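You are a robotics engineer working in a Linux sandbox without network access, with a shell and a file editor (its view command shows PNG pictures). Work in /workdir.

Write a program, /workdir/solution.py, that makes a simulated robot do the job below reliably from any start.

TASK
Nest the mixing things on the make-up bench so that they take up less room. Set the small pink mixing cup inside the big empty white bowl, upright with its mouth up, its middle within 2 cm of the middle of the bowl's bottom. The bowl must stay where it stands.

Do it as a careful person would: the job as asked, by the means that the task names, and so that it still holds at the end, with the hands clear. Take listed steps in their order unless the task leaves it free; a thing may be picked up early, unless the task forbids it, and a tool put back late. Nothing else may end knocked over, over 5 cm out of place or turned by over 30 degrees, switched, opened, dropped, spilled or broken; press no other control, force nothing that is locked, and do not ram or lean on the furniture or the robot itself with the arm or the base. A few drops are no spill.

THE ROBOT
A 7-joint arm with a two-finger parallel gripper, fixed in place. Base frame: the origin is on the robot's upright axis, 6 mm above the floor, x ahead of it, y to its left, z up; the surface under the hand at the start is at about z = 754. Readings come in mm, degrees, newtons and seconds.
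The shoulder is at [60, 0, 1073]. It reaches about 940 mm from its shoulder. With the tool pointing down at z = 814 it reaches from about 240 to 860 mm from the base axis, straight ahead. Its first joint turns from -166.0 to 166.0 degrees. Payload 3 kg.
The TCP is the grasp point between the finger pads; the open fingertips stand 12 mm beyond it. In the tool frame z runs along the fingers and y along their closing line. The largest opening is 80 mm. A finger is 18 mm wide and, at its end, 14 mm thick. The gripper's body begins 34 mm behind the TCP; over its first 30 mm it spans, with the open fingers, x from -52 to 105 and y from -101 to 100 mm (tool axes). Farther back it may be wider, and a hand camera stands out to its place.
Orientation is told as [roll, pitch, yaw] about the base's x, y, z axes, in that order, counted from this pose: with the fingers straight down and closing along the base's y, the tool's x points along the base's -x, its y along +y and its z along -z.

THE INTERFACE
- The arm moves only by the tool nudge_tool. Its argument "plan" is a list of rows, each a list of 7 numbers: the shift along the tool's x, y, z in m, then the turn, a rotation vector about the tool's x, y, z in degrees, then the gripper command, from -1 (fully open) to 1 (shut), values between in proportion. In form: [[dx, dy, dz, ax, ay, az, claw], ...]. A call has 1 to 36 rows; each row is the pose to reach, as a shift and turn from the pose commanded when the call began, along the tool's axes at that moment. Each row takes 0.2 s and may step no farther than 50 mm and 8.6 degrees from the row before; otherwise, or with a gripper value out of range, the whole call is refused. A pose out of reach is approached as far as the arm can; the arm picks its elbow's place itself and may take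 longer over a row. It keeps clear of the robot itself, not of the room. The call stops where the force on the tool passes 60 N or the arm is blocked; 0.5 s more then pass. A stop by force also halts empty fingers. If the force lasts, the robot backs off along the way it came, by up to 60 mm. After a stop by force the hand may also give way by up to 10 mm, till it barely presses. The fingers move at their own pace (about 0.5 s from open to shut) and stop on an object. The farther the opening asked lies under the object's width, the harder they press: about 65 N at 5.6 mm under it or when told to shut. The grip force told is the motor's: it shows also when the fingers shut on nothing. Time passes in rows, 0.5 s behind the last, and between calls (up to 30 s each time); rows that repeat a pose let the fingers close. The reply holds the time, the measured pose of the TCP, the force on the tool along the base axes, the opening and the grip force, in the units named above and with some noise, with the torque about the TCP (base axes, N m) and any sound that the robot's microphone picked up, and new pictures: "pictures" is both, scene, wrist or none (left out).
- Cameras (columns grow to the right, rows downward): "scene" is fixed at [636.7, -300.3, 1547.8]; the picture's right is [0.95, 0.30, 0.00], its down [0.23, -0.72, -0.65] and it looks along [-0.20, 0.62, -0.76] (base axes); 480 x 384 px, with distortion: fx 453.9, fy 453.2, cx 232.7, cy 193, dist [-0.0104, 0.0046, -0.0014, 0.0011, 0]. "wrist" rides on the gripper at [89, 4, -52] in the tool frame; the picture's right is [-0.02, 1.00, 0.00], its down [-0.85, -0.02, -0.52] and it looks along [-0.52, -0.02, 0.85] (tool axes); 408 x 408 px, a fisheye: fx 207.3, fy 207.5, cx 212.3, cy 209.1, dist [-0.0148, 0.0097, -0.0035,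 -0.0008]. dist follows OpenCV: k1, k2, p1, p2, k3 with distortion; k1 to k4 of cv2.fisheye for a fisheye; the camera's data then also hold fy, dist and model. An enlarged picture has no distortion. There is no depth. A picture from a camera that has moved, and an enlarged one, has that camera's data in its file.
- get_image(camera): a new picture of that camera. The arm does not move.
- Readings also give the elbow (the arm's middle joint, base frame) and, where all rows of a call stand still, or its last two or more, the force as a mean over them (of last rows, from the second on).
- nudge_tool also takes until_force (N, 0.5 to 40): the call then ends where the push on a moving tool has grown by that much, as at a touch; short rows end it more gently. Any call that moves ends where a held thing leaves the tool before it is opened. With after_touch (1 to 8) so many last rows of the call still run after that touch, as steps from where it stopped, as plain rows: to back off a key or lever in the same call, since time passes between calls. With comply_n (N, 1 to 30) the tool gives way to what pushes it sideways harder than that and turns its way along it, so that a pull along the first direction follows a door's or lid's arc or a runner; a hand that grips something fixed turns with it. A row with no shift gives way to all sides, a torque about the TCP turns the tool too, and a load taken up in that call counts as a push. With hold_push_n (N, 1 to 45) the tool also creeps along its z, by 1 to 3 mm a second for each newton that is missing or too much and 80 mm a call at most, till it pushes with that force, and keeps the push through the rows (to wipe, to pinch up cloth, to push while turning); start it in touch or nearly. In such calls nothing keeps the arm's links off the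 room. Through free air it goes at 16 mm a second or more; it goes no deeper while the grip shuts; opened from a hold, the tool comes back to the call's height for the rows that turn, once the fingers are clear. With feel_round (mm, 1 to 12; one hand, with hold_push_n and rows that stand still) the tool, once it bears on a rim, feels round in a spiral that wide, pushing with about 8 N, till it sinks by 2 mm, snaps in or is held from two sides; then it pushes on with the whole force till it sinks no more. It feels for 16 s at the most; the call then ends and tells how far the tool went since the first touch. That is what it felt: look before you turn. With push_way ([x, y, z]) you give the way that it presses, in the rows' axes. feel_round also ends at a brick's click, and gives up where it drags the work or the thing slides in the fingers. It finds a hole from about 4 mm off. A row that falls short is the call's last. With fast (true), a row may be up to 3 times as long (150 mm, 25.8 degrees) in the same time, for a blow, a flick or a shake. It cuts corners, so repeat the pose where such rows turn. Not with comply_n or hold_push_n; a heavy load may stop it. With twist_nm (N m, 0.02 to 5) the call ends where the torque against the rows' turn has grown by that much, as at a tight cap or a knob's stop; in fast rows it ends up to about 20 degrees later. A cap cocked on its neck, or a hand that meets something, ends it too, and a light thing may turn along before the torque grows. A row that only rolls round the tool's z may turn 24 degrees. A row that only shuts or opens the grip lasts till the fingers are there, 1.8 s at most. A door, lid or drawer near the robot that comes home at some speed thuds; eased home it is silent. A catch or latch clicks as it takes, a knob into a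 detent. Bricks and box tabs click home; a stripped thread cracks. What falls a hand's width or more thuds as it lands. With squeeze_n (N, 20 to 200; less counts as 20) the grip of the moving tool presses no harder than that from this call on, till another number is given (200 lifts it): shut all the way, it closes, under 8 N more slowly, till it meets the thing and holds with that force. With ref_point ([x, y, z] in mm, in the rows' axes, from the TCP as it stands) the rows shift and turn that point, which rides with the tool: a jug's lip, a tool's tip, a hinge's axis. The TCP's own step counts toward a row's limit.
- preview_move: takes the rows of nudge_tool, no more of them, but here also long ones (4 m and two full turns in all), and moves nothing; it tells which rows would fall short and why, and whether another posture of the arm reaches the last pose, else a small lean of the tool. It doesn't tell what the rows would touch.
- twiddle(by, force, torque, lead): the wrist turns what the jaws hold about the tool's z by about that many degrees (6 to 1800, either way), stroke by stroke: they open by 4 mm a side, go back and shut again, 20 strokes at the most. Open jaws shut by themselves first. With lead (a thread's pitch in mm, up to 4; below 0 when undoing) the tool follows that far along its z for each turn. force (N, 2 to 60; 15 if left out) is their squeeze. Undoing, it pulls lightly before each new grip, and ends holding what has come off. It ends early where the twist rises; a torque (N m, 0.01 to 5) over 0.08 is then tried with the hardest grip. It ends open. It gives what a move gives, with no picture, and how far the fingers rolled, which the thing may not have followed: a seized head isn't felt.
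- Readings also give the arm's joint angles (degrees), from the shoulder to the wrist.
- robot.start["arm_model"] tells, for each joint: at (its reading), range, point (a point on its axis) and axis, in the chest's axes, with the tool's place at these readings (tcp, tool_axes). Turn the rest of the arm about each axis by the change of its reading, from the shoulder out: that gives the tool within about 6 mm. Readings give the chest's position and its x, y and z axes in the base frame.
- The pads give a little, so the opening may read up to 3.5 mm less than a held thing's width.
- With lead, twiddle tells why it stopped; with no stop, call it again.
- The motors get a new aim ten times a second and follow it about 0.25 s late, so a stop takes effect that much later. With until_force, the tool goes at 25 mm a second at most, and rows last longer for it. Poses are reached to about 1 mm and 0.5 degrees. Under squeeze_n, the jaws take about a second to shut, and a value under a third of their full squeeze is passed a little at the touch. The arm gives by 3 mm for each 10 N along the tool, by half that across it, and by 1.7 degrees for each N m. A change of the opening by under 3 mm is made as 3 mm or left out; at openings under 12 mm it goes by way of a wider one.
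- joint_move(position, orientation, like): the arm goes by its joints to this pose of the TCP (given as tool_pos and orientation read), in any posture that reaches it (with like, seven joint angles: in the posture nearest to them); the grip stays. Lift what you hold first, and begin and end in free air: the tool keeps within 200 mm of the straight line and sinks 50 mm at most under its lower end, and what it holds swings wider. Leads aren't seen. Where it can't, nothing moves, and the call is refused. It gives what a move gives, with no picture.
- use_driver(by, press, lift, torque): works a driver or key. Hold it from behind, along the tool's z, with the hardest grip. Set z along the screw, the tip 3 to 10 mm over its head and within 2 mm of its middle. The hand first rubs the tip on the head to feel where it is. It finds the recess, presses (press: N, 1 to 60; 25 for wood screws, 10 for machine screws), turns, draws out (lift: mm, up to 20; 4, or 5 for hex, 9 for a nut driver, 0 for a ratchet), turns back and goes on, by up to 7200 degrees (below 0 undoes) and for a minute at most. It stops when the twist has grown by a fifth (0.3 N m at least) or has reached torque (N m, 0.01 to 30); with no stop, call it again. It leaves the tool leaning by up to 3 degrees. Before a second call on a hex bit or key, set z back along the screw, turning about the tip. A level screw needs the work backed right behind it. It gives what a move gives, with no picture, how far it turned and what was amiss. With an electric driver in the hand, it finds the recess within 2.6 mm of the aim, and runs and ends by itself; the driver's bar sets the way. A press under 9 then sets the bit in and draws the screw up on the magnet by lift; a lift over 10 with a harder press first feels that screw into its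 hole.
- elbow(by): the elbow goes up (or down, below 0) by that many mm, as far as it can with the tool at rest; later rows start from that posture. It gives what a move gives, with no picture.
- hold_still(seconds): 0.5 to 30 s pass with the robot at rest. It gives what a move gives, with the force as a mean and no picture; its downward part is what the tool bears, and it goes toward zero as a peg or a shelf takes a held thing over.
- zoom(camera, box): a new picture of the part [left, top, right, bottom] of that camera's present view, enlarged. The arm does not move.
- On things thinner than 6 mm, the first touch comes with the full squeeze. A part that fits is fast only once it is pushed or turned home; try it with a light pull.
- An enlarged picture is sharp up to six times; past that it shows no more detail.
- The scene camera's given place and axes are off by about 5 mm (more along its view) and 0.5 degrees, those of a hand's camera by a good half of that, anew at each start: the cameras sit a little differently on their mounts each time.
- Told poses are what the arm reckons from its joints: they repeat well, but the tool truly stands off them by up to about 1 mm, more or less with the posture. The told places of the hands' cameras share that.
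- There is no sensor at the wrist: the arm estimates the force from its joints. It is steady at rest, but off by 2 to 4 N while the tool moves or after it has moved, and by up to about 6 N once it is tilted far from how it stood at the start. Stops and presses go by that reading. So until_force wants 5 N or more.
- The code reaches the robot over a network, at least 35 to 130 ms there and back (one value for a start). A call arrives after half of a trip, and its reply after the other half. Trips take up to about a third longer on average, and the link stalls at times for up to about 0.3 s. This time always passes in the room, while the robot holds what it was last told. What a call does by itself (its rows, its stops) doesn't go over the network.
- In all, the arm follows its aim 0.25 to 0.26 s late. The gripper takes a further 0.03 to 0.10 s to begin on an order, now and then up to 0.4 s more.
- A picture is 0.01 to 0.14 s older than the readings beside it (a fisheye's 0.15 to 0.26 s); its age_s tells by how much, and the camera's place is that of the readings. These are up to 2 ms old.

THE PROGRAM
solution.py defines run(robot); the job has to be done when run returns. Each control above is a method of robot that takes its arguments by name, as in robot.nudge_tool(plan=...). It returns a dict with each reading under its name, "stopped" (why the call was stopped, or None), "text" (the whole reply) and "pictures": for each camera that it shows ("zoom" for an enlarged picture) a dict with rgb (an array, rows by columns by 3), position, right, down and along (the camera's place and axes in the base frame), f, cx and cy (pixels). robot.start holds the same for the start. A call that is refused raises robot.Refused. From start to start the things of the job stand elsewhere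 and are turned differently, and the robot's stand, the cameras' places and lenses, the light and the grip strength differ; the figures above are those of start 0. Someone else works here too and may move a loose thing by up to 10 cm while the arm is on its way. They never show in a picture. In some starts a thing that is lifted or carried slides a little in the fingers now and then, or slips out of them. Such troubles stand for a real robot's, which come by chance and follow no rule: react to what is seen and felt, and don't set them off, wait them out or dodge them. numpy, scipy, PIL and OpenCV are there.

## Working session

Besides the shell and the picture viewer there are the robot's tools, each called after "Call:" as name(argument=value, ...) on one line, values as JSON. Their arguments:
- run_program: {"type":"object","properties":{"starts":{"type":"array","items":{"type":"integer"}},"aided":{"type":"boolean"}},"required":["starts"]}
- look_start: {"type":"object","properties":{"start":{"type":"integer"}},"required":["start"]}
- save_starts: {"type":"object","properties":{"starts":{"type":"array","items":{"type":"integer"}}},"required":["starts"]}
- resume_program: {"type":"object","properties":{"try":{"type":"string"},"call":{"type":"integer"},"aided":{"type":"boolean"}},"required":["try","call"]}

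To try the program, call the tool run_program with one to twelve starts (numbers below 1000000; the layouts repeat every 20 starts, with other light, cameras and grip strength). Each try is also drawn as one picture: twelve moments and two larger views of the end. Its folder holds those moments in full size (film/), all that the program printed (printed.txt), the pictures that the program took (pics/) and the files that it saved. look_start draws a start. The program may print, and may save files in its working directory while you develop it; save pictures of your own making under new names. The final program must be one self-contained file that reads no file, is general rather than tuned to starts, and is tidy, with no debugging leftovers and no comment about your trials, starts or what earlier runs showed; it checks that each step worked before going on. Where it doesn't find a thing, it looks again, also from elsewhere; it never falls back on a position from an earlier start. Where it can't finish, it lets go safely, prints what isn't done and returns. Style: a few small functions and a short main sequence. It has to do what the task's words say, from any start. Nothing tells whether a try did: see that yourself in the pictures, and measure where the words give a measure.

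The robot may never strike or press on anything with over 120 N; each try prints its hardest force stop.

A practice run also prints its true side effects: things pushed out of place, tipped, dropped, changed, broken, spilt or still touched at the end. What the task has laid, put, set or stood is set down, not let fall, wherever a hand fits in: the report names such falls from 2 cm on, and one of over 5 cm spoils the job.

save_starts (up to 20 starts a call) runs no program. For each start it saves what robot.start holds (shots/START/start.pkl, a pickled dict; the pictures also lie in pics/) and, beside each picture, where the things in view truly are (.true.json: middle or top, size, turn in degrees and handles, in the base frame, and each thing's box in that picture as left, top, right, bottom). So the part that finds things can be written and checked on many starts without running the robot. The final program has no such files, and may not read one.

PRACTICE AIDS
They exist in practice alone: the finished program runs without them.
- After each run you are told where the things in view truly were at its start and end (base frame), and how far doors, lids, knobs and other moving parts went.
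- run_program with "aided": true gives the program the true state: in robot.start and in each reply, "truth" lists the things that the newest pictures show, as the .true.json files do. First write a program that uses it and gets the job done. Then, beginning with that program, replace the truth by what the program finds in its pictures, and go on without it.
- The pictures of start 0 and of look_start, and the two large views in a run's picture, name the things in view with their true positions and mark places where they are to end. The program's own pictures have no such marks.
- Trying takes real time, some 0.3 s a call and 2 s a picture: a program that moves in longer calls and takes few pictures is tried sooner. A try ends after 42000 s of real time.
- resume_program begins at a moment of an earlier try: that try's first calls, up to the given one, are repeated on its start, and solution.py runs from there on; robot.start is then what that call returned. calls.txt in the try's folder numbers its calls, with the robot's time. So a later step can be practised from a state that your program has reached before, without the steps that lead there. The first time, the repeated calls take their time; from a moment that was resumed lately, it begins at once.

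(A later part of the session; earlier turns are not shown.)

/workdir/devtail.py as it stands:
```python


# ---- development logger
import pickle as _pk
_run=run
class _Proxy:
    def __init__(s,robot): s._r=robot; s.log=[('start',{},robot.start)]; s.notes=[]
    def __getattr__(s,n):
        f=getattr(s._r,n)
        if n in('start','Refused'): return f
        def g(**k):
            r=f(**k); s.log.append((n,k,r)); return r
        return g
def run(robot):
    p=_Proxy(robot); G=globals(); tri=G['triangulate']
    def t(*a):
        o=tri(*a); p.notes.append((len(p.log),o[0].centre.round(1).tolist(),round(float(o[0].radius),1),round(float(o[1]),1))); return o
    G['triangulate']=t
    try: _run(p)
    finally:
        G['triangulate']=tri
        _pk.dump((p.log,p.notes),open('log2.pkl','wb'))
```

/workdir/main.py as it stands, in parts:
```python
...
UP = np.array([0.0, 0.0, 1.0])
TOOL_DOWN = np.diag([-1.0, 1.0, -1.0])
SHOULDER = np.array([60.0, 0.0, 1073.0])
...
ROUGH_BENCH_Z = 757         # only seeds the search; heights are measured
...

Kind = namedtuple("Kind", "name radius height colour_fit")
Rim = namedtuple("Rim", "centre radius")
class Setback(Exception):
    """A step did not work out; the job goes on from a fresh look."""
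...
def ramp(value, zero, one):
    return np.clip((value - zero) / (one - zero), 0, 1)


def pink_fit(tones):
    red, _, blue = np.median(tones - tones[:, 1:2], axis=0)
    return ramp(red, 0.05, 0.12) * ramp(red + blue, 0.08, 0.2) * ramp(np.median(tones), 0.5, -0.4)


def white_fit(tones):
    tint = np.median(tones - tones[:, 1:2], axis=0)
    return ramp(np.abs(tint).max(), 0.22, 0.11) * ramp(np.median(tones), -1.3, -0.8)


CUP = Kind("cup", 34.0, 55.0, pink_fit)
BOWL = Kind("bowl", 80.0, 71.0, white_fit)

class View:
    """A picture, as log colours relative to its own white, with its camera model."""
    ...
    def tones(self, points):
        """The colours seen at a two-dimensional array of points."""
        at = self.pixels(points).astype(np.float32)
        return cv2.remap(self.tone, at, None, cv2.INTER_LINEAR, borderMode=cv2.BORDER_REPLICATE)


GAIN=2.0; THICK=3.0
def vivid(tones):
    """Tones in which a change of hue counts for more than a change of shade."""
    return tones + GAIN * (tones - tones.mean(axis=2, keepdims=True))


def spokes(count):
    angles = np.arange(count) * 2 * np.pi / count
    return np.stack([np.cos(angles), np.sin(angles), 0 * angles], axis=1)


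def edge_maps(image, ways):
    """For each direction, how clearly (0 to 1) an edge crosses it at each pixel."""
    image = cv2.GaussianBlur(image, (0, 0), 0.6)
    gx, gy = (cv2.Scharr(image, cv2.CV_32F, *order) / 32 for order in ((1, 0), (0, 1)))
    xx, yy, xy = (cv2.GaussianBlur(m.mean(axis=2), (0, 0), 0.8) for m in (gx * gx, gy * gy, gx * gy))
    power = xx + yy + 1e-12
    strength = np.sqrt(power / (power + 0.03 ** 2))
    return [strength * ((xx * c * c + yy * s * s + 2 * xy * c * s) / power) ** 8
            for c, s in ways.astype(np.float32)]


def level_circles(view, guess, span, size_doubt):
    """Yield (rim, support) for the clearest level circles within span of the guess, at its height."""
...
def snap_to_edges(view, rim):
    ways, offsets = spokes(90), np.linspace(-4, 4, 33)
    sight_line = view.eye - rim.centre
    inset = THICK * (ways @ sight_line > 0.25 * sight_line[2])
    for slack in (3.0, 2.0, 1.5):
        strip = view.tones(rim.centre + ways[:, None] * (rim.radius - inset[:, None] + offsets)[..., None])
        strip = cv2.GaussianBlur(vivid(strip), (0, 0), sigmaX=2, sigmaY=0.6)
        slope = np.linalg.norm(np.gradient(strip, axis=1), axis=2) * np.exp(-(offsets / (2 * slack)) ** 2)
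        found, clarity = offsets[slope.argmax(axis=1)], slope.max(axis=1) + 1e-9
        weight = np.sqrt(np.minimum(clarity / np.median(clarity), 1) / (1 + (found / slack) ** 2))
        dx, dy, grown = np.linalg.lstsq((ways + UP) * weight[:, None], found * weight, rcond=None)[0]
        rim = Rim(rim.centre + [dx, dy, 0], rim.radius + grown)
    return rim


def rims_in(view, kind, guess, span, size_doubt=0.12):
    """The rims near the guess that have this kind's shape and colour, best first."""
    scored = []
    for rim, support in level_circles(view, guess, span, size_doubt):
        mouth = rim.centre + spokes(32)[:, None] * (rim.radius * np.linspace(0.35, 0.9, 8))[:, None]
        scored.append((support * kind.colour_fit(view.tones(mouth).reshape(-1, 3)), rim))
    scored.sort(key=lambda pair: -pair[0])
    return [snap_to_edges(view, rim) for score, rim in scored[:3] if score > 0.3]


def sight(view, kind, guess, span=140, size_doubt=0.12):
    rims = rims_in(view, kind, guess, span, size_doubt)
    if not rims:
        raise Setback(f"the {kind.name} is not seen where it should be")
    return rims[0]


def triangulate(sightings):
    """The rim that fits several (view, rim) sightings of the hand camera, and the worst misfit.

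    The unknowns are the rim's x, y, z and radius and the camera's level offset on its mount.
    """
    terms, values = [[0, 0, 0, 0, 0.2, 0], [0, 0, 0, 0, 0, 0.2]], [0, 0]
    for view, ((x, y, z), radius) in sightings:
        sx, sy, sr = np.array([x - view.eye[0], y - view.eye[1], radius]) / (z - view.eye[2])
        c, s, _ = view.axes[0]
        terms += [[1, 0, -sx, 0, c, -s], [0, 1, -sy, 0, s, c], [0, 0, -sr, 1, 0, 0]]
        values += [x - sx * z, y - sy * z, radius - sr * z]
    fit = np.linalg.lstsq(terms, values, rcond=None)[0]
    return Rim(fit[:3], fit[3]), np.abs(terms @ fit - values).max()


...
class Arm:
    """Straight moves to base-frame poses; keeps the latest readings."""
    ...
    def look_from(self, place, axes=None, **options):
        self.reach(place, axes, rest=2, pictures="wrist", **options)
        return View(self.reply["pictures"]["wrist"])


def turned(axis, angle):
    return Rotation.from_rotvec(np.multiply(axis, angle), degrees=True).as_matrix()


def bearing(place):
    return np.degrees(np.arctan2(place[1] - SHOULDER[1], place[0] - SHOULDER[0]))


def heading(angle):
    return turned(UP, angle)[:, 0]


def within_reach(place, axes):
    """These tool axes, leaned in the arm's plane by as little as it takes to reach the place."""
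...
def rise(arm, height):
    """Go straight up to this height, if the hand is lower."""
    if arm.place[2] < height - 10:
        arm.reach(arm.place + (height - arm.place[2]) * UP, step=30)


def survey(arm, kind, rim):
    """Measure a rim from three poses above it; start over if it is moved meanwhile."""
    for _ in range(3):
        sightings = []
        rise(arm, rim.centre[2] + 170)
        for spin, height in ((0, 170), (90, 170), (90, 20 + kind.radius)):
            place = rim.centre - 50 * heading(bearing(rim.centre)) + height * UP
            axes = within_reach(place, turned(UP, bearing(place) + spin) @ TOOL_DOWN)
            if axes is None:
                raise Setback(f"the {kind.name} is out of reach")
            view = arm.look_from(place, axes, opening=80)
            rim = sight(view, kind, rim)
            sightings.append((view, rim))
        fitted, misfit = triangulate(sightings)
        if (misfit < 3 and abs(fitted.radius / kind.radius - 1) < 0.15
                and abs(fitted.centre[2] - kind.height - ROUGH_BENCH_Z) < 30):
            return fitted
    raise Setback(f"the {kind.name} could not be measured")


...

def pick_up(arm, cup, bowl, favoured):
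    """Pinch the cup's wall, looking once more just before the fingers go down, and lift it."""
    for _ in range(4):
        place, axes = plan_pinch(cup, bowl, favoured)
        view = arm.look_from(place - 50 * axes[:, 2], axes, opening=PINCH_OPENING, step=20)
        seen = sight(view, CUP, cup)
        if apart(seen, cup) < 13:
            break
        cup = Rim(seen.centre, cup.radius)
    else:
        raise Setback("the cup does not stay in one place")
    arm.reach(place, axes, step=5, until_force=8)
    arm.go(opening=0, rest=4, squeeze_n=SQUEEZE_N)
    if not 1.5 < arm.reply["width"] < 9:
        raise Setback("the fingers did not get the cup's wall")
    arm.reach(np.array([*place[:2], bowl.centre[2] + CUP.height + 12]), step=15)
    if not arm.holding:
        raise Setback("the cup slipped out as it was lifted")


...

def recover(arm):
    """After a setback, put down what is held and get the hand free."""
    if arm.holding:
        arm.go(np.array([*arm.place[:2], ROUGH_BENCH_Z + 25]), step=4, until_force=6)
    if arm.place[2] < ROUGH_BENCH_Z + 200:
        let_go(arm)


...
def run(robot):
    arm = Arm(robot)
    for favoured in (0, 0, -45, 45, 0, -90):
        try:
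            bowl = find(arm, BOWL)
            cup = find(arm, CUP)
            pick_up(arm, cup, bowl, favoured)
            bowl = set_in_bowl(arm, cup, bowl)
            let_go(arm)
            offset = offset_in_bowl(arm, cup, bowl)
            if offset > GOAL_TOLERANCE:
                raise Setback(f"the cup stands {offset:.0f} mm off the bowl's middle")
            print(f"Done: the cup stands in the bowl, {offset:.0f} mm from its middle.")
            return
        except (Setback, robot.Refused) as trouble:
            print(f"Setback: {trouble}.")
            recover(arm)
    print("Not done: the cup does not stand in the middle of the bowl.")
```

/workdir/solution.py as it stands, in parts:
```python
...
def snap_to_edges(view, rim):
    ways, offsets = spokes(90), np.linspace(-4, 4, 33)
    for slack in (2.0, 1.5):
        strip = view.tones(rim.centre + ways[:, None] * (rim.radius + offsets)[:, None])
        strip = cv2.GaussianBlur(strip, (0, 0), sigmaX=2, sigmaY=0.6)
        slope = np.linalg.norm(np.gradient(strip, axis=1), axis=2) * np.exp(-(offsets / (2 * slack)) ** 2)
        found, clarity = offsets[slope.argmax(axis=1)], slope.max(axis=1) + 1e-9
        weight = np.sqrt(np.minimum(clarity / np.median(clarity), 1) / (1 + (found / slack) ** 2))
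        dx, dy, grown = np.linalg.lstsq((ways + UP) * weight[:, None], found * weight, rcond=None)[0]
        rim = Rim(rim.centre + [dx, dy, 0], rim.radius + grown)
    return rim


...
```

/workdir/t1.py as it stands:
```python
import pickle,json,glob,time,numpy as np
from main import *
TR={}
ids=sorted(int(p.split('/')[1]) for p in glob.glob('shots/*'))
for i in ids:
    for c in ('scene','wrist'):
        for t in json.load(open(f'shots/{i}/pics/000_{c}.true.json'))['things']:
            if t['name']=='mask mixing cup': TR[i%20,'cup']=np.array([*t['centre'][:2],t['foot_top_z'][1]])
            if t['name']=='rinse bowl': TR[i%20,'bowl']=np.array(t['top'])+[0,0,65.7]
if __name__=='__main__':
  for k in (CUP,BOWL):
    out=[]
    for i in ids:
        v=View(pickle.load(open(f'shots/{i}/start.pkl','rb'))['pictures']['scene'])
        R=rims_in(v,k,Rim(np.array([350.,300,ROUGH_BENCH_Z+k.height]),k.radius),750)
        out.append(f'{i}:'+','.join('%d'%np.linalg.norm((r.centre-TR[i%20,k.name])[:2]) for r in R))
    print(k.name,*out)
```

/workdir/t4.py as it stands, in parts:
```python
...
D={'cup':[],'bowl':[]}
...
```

View /workdir/m.png

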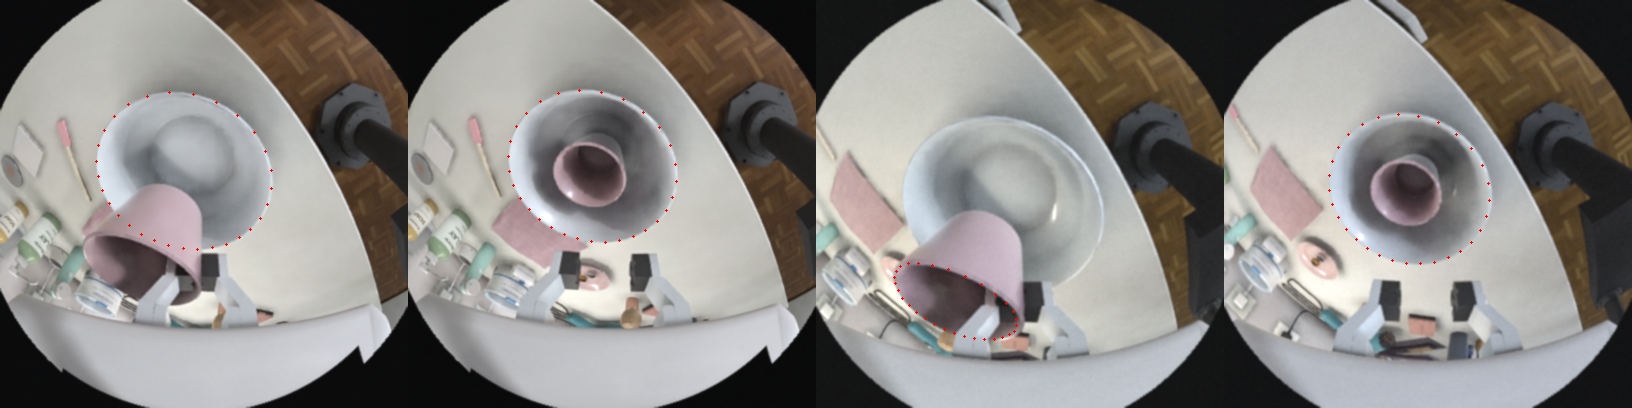

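```bash
cd /workdir; python3 - <<'E'
s=open('main.py').read()
def rep(a,b):
    global s
    assert a in s,a
    s=s.replace(a,b)
rep("GAIN=2.0; THICK=3.0\n","")
rep("tones + GAIN *","tones + 3 *")
rep('''    sight_line = view.eye - rim.centre
    inset = THICK * (ways @ sight_line > 0.25 * sight_line[2])
''','')
rep("(rim.radius - inset[:, None] + offsets)[..., None]","(rim.radius + offsets)[:, None]")
rep('''    tint = np.median(tones - tones[:, 1:2], axis=0)
    return ramp(np.abs(tint).max(), 0.22, 0.11) * ramp(np.median(tones), -1.3, -0.8)
''','''    red, _, blue = np.median(tones - tones[:, 1:2], axis=0)
    return ramp(red, 0.12, 0.06) * ramp(max(-red, abs(blue)), 0.22, 0.11) * ramp(np.median(tones), -1.3, -0.8)
''')
rep("np.linspace(0.35, 0.9, 8)","np.linspace(0.45, 0.9, 8)")
rep("def triangulate(sightings):","def triangulate(kind, sightings):")
rep('''    The unknowns are the rim's x, y, z and radius and the camera's level offset on its mount.
    """
    terms, values = [[0, 0, 0, 0, 0.2, 0], [0, 0, 0, 0, 0, 0.2]], [0, 0]
''','''    The unknowns are the rim's x, y, z and radius and the camera's level offset on its mount;
    the last three are drawn weakly towards their usual values.
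    """
    terms = np.diag([0, 0, 0, 15 / kind.radius, 0.2, 0.2])[3:].tolist()
    values = [15, 0, 0]
''')
a=s.index("def survey("); b=s.index("def pick_up(")
s=s[:a]+'''def look_out(arm, direction):
    """The hand camera's view from high up and close to the robot, where nothing is in the way."""
    rise(arm, ROUGH_BENCH_Z + 220)
    direction = np.clip(direction, -20, 110)
    return arm.look_from(SHOULDER + 480 * heading(direction) - 30 * UP, turned(UP, direction) @ TOOL_DOWN, opening=80)


def look_down_on(arm, rim, spin, height):
    place = rim.centre - 65 * heading(bearing(rim.centre)) + height * UP
    axes = within_reach(place, turned(UP, bearing(place) + spin) @ TOOL_DOWN)
    if axes is None:
        raise Setback("a thing is out of reach")
    return arm.look_from(place, axes, opening=80, step=30)


def survey(arm, kind, rim):
    """Measure a rim from three poses above it; start over if it is moved meanwhile."""
    for _ in range(3):
        rise(arm, rim.centre[2] + 170)
        sightings = []
        for spin, height in ((0, 170), (90, 170), (90, 20 + kind.radius)):
            view = look_down_on(arm, rim, spin, height)
            rims = rims_in(view, kind, Rim(rim.centre, kind.radius), span=140)
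            if not rims:
                break
            rim = rims[0]
            sightings.append((view, rim))
        if not sightings:
            break
        fitted, misfit = triangulate(kind, sightings)
        if (len(sightings) == 3 and misfit < 3 and abs(fitted.radius / kind.radius - 1) < 0.15
                and abs(fitted.centre[2] - kind.height - ROUGH_BENCH_Z) < 30):
            return fitted
    raise Setback(f"the {kind.name} could not be measured")


def overviews(arm, first):
    """Yield the given view, then new ones of both cameras from lookouts along the bench."""
    yield first
    for direction in (bearing(arm.place), 20, 55, 90):
        yield look_out(arm, direction)
        yield View(arm.robot.get_image(camera="scene")["pictures"]["scene"])


def find(arm, kind, first_view):
    """Spot the thing in an overview, make sure of it from a lookout, and measure it from close by."""
    anywhere = Rim(np.array([350.0, 300.0, ROUGH_BENCH_Z + kind.height]), kind.radius)
    for view in overviews(arm, first_view):
        for centre, _ in rims_in(view, kind, anywhere, span=750):
            try:
                return survey(arm, kind, sight(look_out(arm, bearing(centre)), kind, Rim(centre, kind.radius)))
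            except Setback as trouble:
                print(f"Looking further: {trouble}.")
    raise Setback(f"no upright {kind.name} was found")


'''+s[b:]
rep("    arm = Arm(robot)\n","    arm = Arm(robot)\n    scene = View(robot.start[\"pictures\"][\"scene\"])\n")
rep("find(arm, BOWL)","find(arm, BOWL, scene)"); rep("find(arm, CUP)","find(arm, CUP, scene)")
rep("            recover(arm)\n","            recover(arm)\n            scene = look_out(arm, bearing(arm.place))\n")
open('main.py','w').write(s)
E
cat main.py devtail.py > solution.py; python3 t1.py
cat > t6.py <<'E'
from t1 import *
for k in (CUP,BOWL):
    out=[]
    for i in ids:
        v=View(pickle.load(open(f'shots/{i}/start.pkl','rb'))['pictures']['scene']); g=b=0
        for rim,sup in level_circles(v,Rim(np.array([350.,300,ROUGH_BENCH_Z+k.height]),k.radius),750,.12):
            m=rim.centre+spokes(32)[:,None]*(rim.radius*np.linspace(.45,.9,8))[:,None]; s=sup*k.colour_fit(v.tones(m).reshape(-1,3))
            if np.linalg.norm((rim.centre-TR[i%20,k.name])[:2])<100: g=max(g,s)
            else: b=max(b,s)
        out.append(f'{i}:{g:.2f}/{b:.2f}')
    print(k.name,*out)
E
python3 t6.py
```

```text
cup 0:7,1093 1:14 2:12,31 3:16 4:4 5:9,513,539 6:7 7:9 8:15,538 9:18 20:7,614 21:14,12 22:17 23:7,385,420 24:11,954 25:17,14,29 26:10,580,565 27:4,15,38 28:33,617,589 29:10,15 40:9,35,52 41:14,923,700 42:9,407,406 43:14,246,486 44:14,659 45:5 46:8,42 47:7,553 48:7 49:11,708,698
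bowl 0:15,41,600 1:23,15,424 2:6,629 3:13,22,40 4:9,356,38 5:14,23,49 6:4 7:7,19 8:5,251,392 9:10,29,51 20:6,381,41 21:10,448 22:14,403 23:9,52,79 24:15,1022,437 25:15,481,513 26:8,39,524 27:3,513 28:21,56,398 29:7,682,682 40:5,470,433 41:16,19,584 42:9,476,331 43:11,691,948 44:11,415,442 45:4,494,502 46:10,440 47:8,32,716 48:4,42,60 49:4
cup 0:0.80/0.31 1:0.84/0.19 2:0.74/0.29 3:0.61/0.24 4:0.83/0.29 5:0.76/0.34 6:0.66/0.27 7:0.70/0.00 8:0.65/0.36 9:0.57/0.27 20:0.80/0.35 21:0.82/0.00 22:0.73/0.25 23:0.80/0.38 24:0.71/0.37 25:0.73/0.21 26:0.82/0.34 27:0.74/0.00 28:0.45/0.36 29:0.79/0.24 40:0.64/0.00 41:0.81/0.38 42:0.86/0.33 43:0.76/0.32 44:0.70/0.31 45:0.52/0.09 46:0.83/0.28 47:0.75/0.33 48:0.49/0.22 49:0.70/0.33
bowl 0:0.59/0.39 1:0.77/0.41 2:0.77/0.31 3:0.76/0.29 4:0.70/0.43 5:0.57/0.30 6:0.77/0.28 7:0.80/0.26 8:0.62/0.33 9:0.61/0.29 20:0.83/0.41 21:0.78/0.41 22:0.80/0.38 23:0.76/0.30 24:0.67/0.32 25:0.74/0.45 26:0.73/0.34 27:0.86/0.43 28:0.58/0.34 29:0.78/0.38 40:0.79/0.38 41:0.74/0.36 42:0.66/0.32 43:0.73/0.44 44:0.77/0.34 45:0.70/0.41 46:0.83/0.36 47:0.66/0.34 48:0.63/0.30 49:0.68/0.28
```

```bash
cd /workdir; sed -i 's/strength = np.sqrt(power \/ (power + 0.03 \*\* 2))/strength = (power \/ (power + EC ** 2)) ** EP/; s/^UP = /EC=.03;EP=.5;EQ=8\nUP = /; s/power) \*\* 8$/power) ** EQ/' main.py; cat > t6.py <<'E'
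from t1 import *
import main
from t4 import D
S=[(i,View(pickle.load(open(f'shots/{i}/start.pkl','rb'))['pictures']['scene'])) for i in ids]
def gb(v,k,guess,span,tc):
    g=b=0
    for rim,sup in level_circles(v,Rim(guess,k.radius),span,.12):
        m=rim.centre+spokes(32)[:,None]*(rim.radius*np.linspace(.45,.9,8))[:,None]; s=sup*k.colour_fit(v.tones(m).reshape(-1,3))
        if np.linalg.norm((rim.centre-tc)[:2])<100: g=max(g,s)
        else: b=max(b,s)
    return g,b
np.set_printoptions(precision=2)
for main.EC,main.EP,main.EQ in ((.03,.5,8),(.05,.5,8),(.03,1,8),(.03,.5,16),(.02,1,16),(.03,.5,24)):
  for k in (CUP,BOWL):
    A=np.array([gb(v,k,np.array([350.,300,ROUGH_BENCH_Z+k.height]),750,TR[i%20,k.name]) for i,v in S])
    B=np.array([gb(v,k,tc,140,tc) for f,v,tc in D[k.name]])
    print(main.EC,main.EP,main.EQ,k.name,*[f'good {np.percentile(X[:,0],[0,10,50])} bad {np.percentile(X[:,1],[50,90,100])} ratio {np.max(X[:,1]/X[:,0]):.2f} |' for X in (A,B)])
E
python3 t6.py
```

```text
0.03 0.5 8 cup good [0.45 0.57 0.74] bad [0.29 0.36 0.38] ratio 0.79 | good [0.66 0.74 0.82] bad [0.02 0.27 0.44] ratio 0.53 |
0.03 0.5 8 bowl good [0.57 0.61 0.74] bad [0.34 0.43 0.45] ratio 0.65 | good [0.44 0.55 0.8 ] bad [0.22 0.27 0.35] ratio 0.55 |
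0.05 0.5 8 cup good [0.39 0.53 0.68] bad [0.27 0.33 0.36] ratio 0.83 | good [0.64 0.7  0.77] bad [0.   0.26 0.42] ratio 0.52 |
0.05 0.5 8 bowl good [0.47 0.52 0.68] bad [0.32 0.4  0.42] ratio 0.73 | good [0.38 0.49 0.71] bad [0.17 0.25 0.32] ratio 0.57 |
0.03 1 8 cup good [0.4  0.54 0.7 ] bad [0.27 0.33 0.37] ratio 0.82 | good [0.65 0.72 0.78] bad [0.   0.26 0.43] ratio 0.52 |
0.03 1 8 bowl good [0.47 0.53 0.69] bad [0.32 0.41 0.42] ratio 0.72 | good [0.39 0.5  0.73] bad [0.2  0.25 0.33] ratio 0.56 |
0.03 0.5 16 cup good [0.35 0.46 0.63] bad [0.2  0.27 0.3 ] ratio 0.79 | good [0.55 0.63 0.72] bad [0.   0.17 0.33] ratio 0.44 |
0.03 0.5 16 bowl good [0.47 0.49 0.65] bad [0.26 0.34 0.35] ratio 0.63 | good [0.34 0.46 0.71] bad [0.   0.   0.27] ratio 0.48 |
0.02 1 16 cup good [0.35 0.46 0.63] bad [0.2  0.27 0.3 ] ratio 0.79 | good [0.55 0.63 0.72] bad [0.   0.17 0.33] ratio 0.44 |
0.02 1 16 bowl good [0.47 0.49 0.65] bad [0.26 0.34 0.35] ratio 0.63 | good [0.34 0.46 0.71] bad [0.   0.   0.27] ratio 0.48 |
0.03 0.5 24 cup good [0.28 0.39 0.55] bad [0.01 0.23 0.25] ratio 0.81 | good [0.48 0.54 0.65] bad [0.   0.03 0.26] ratio 0.40 |
0.03 0.5 24 bowl good [0.4  0.42 0.58] bad [0.23 0.3  0.32] ratio 0.64 | good [0.28 0.4  0.64] bad [0.   0.   0.23] ratio 0.33 |
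```

```bash
cd /workdir; python3 - <<'E'
s=open('main.py').read()
def rep(a,b):
    global s
    assert a in s,a
    s=s.replace(a,b)
rep("EC=.03;EP=.5;EQ=8\n","")
rep("(power / (power + EC ** 2)) ** EP","np.sqrt(power / (power + 0.03 ** 2))")
rep("** EQ","** 16")
rep('"name radius height colour_fit"','"name radius height colour_fit least_score"')
rep("55.0, pink_fit)","55.0, pink_fit, 0.34)"); rep("71.0, white_fit)","71.0, white_fit, 0.28)")
rep("if score > 0.3]","if score > kind.least_score]")
open('main.py','w').write(s)
E
cat main.py devtail.py > solution.py; python3 t1.py
```

```text
cup 0:7 1:14 2:12 3:16 4:4 5:9 6:7 7:9 8:15 9:18 20:7 21:14 22:17 23:7 24:11 25:17 26:10 27:4 28:33 29:10 40:9 41:14 42:9 43:14 44:14 45:5 46:8 47:7 48:7 49:10
bowl 0:15,47,472 1:23,17,425 2:6 3:13,22 4:9,356,38 5:14,23 6:4,24 7:7,19 8:4 9:11,29 20:6,41,381 21:10,447 22:14,403 23:9,52,79 24:13 25:15,488 26:8 27:3,515 28:21,56 29:7,680,958 40:5,470 41:16,19 42:9 43:11,689,946 44:11,416 45:3,494 46:10,443 47:8,32 48:4 49:4,27
```

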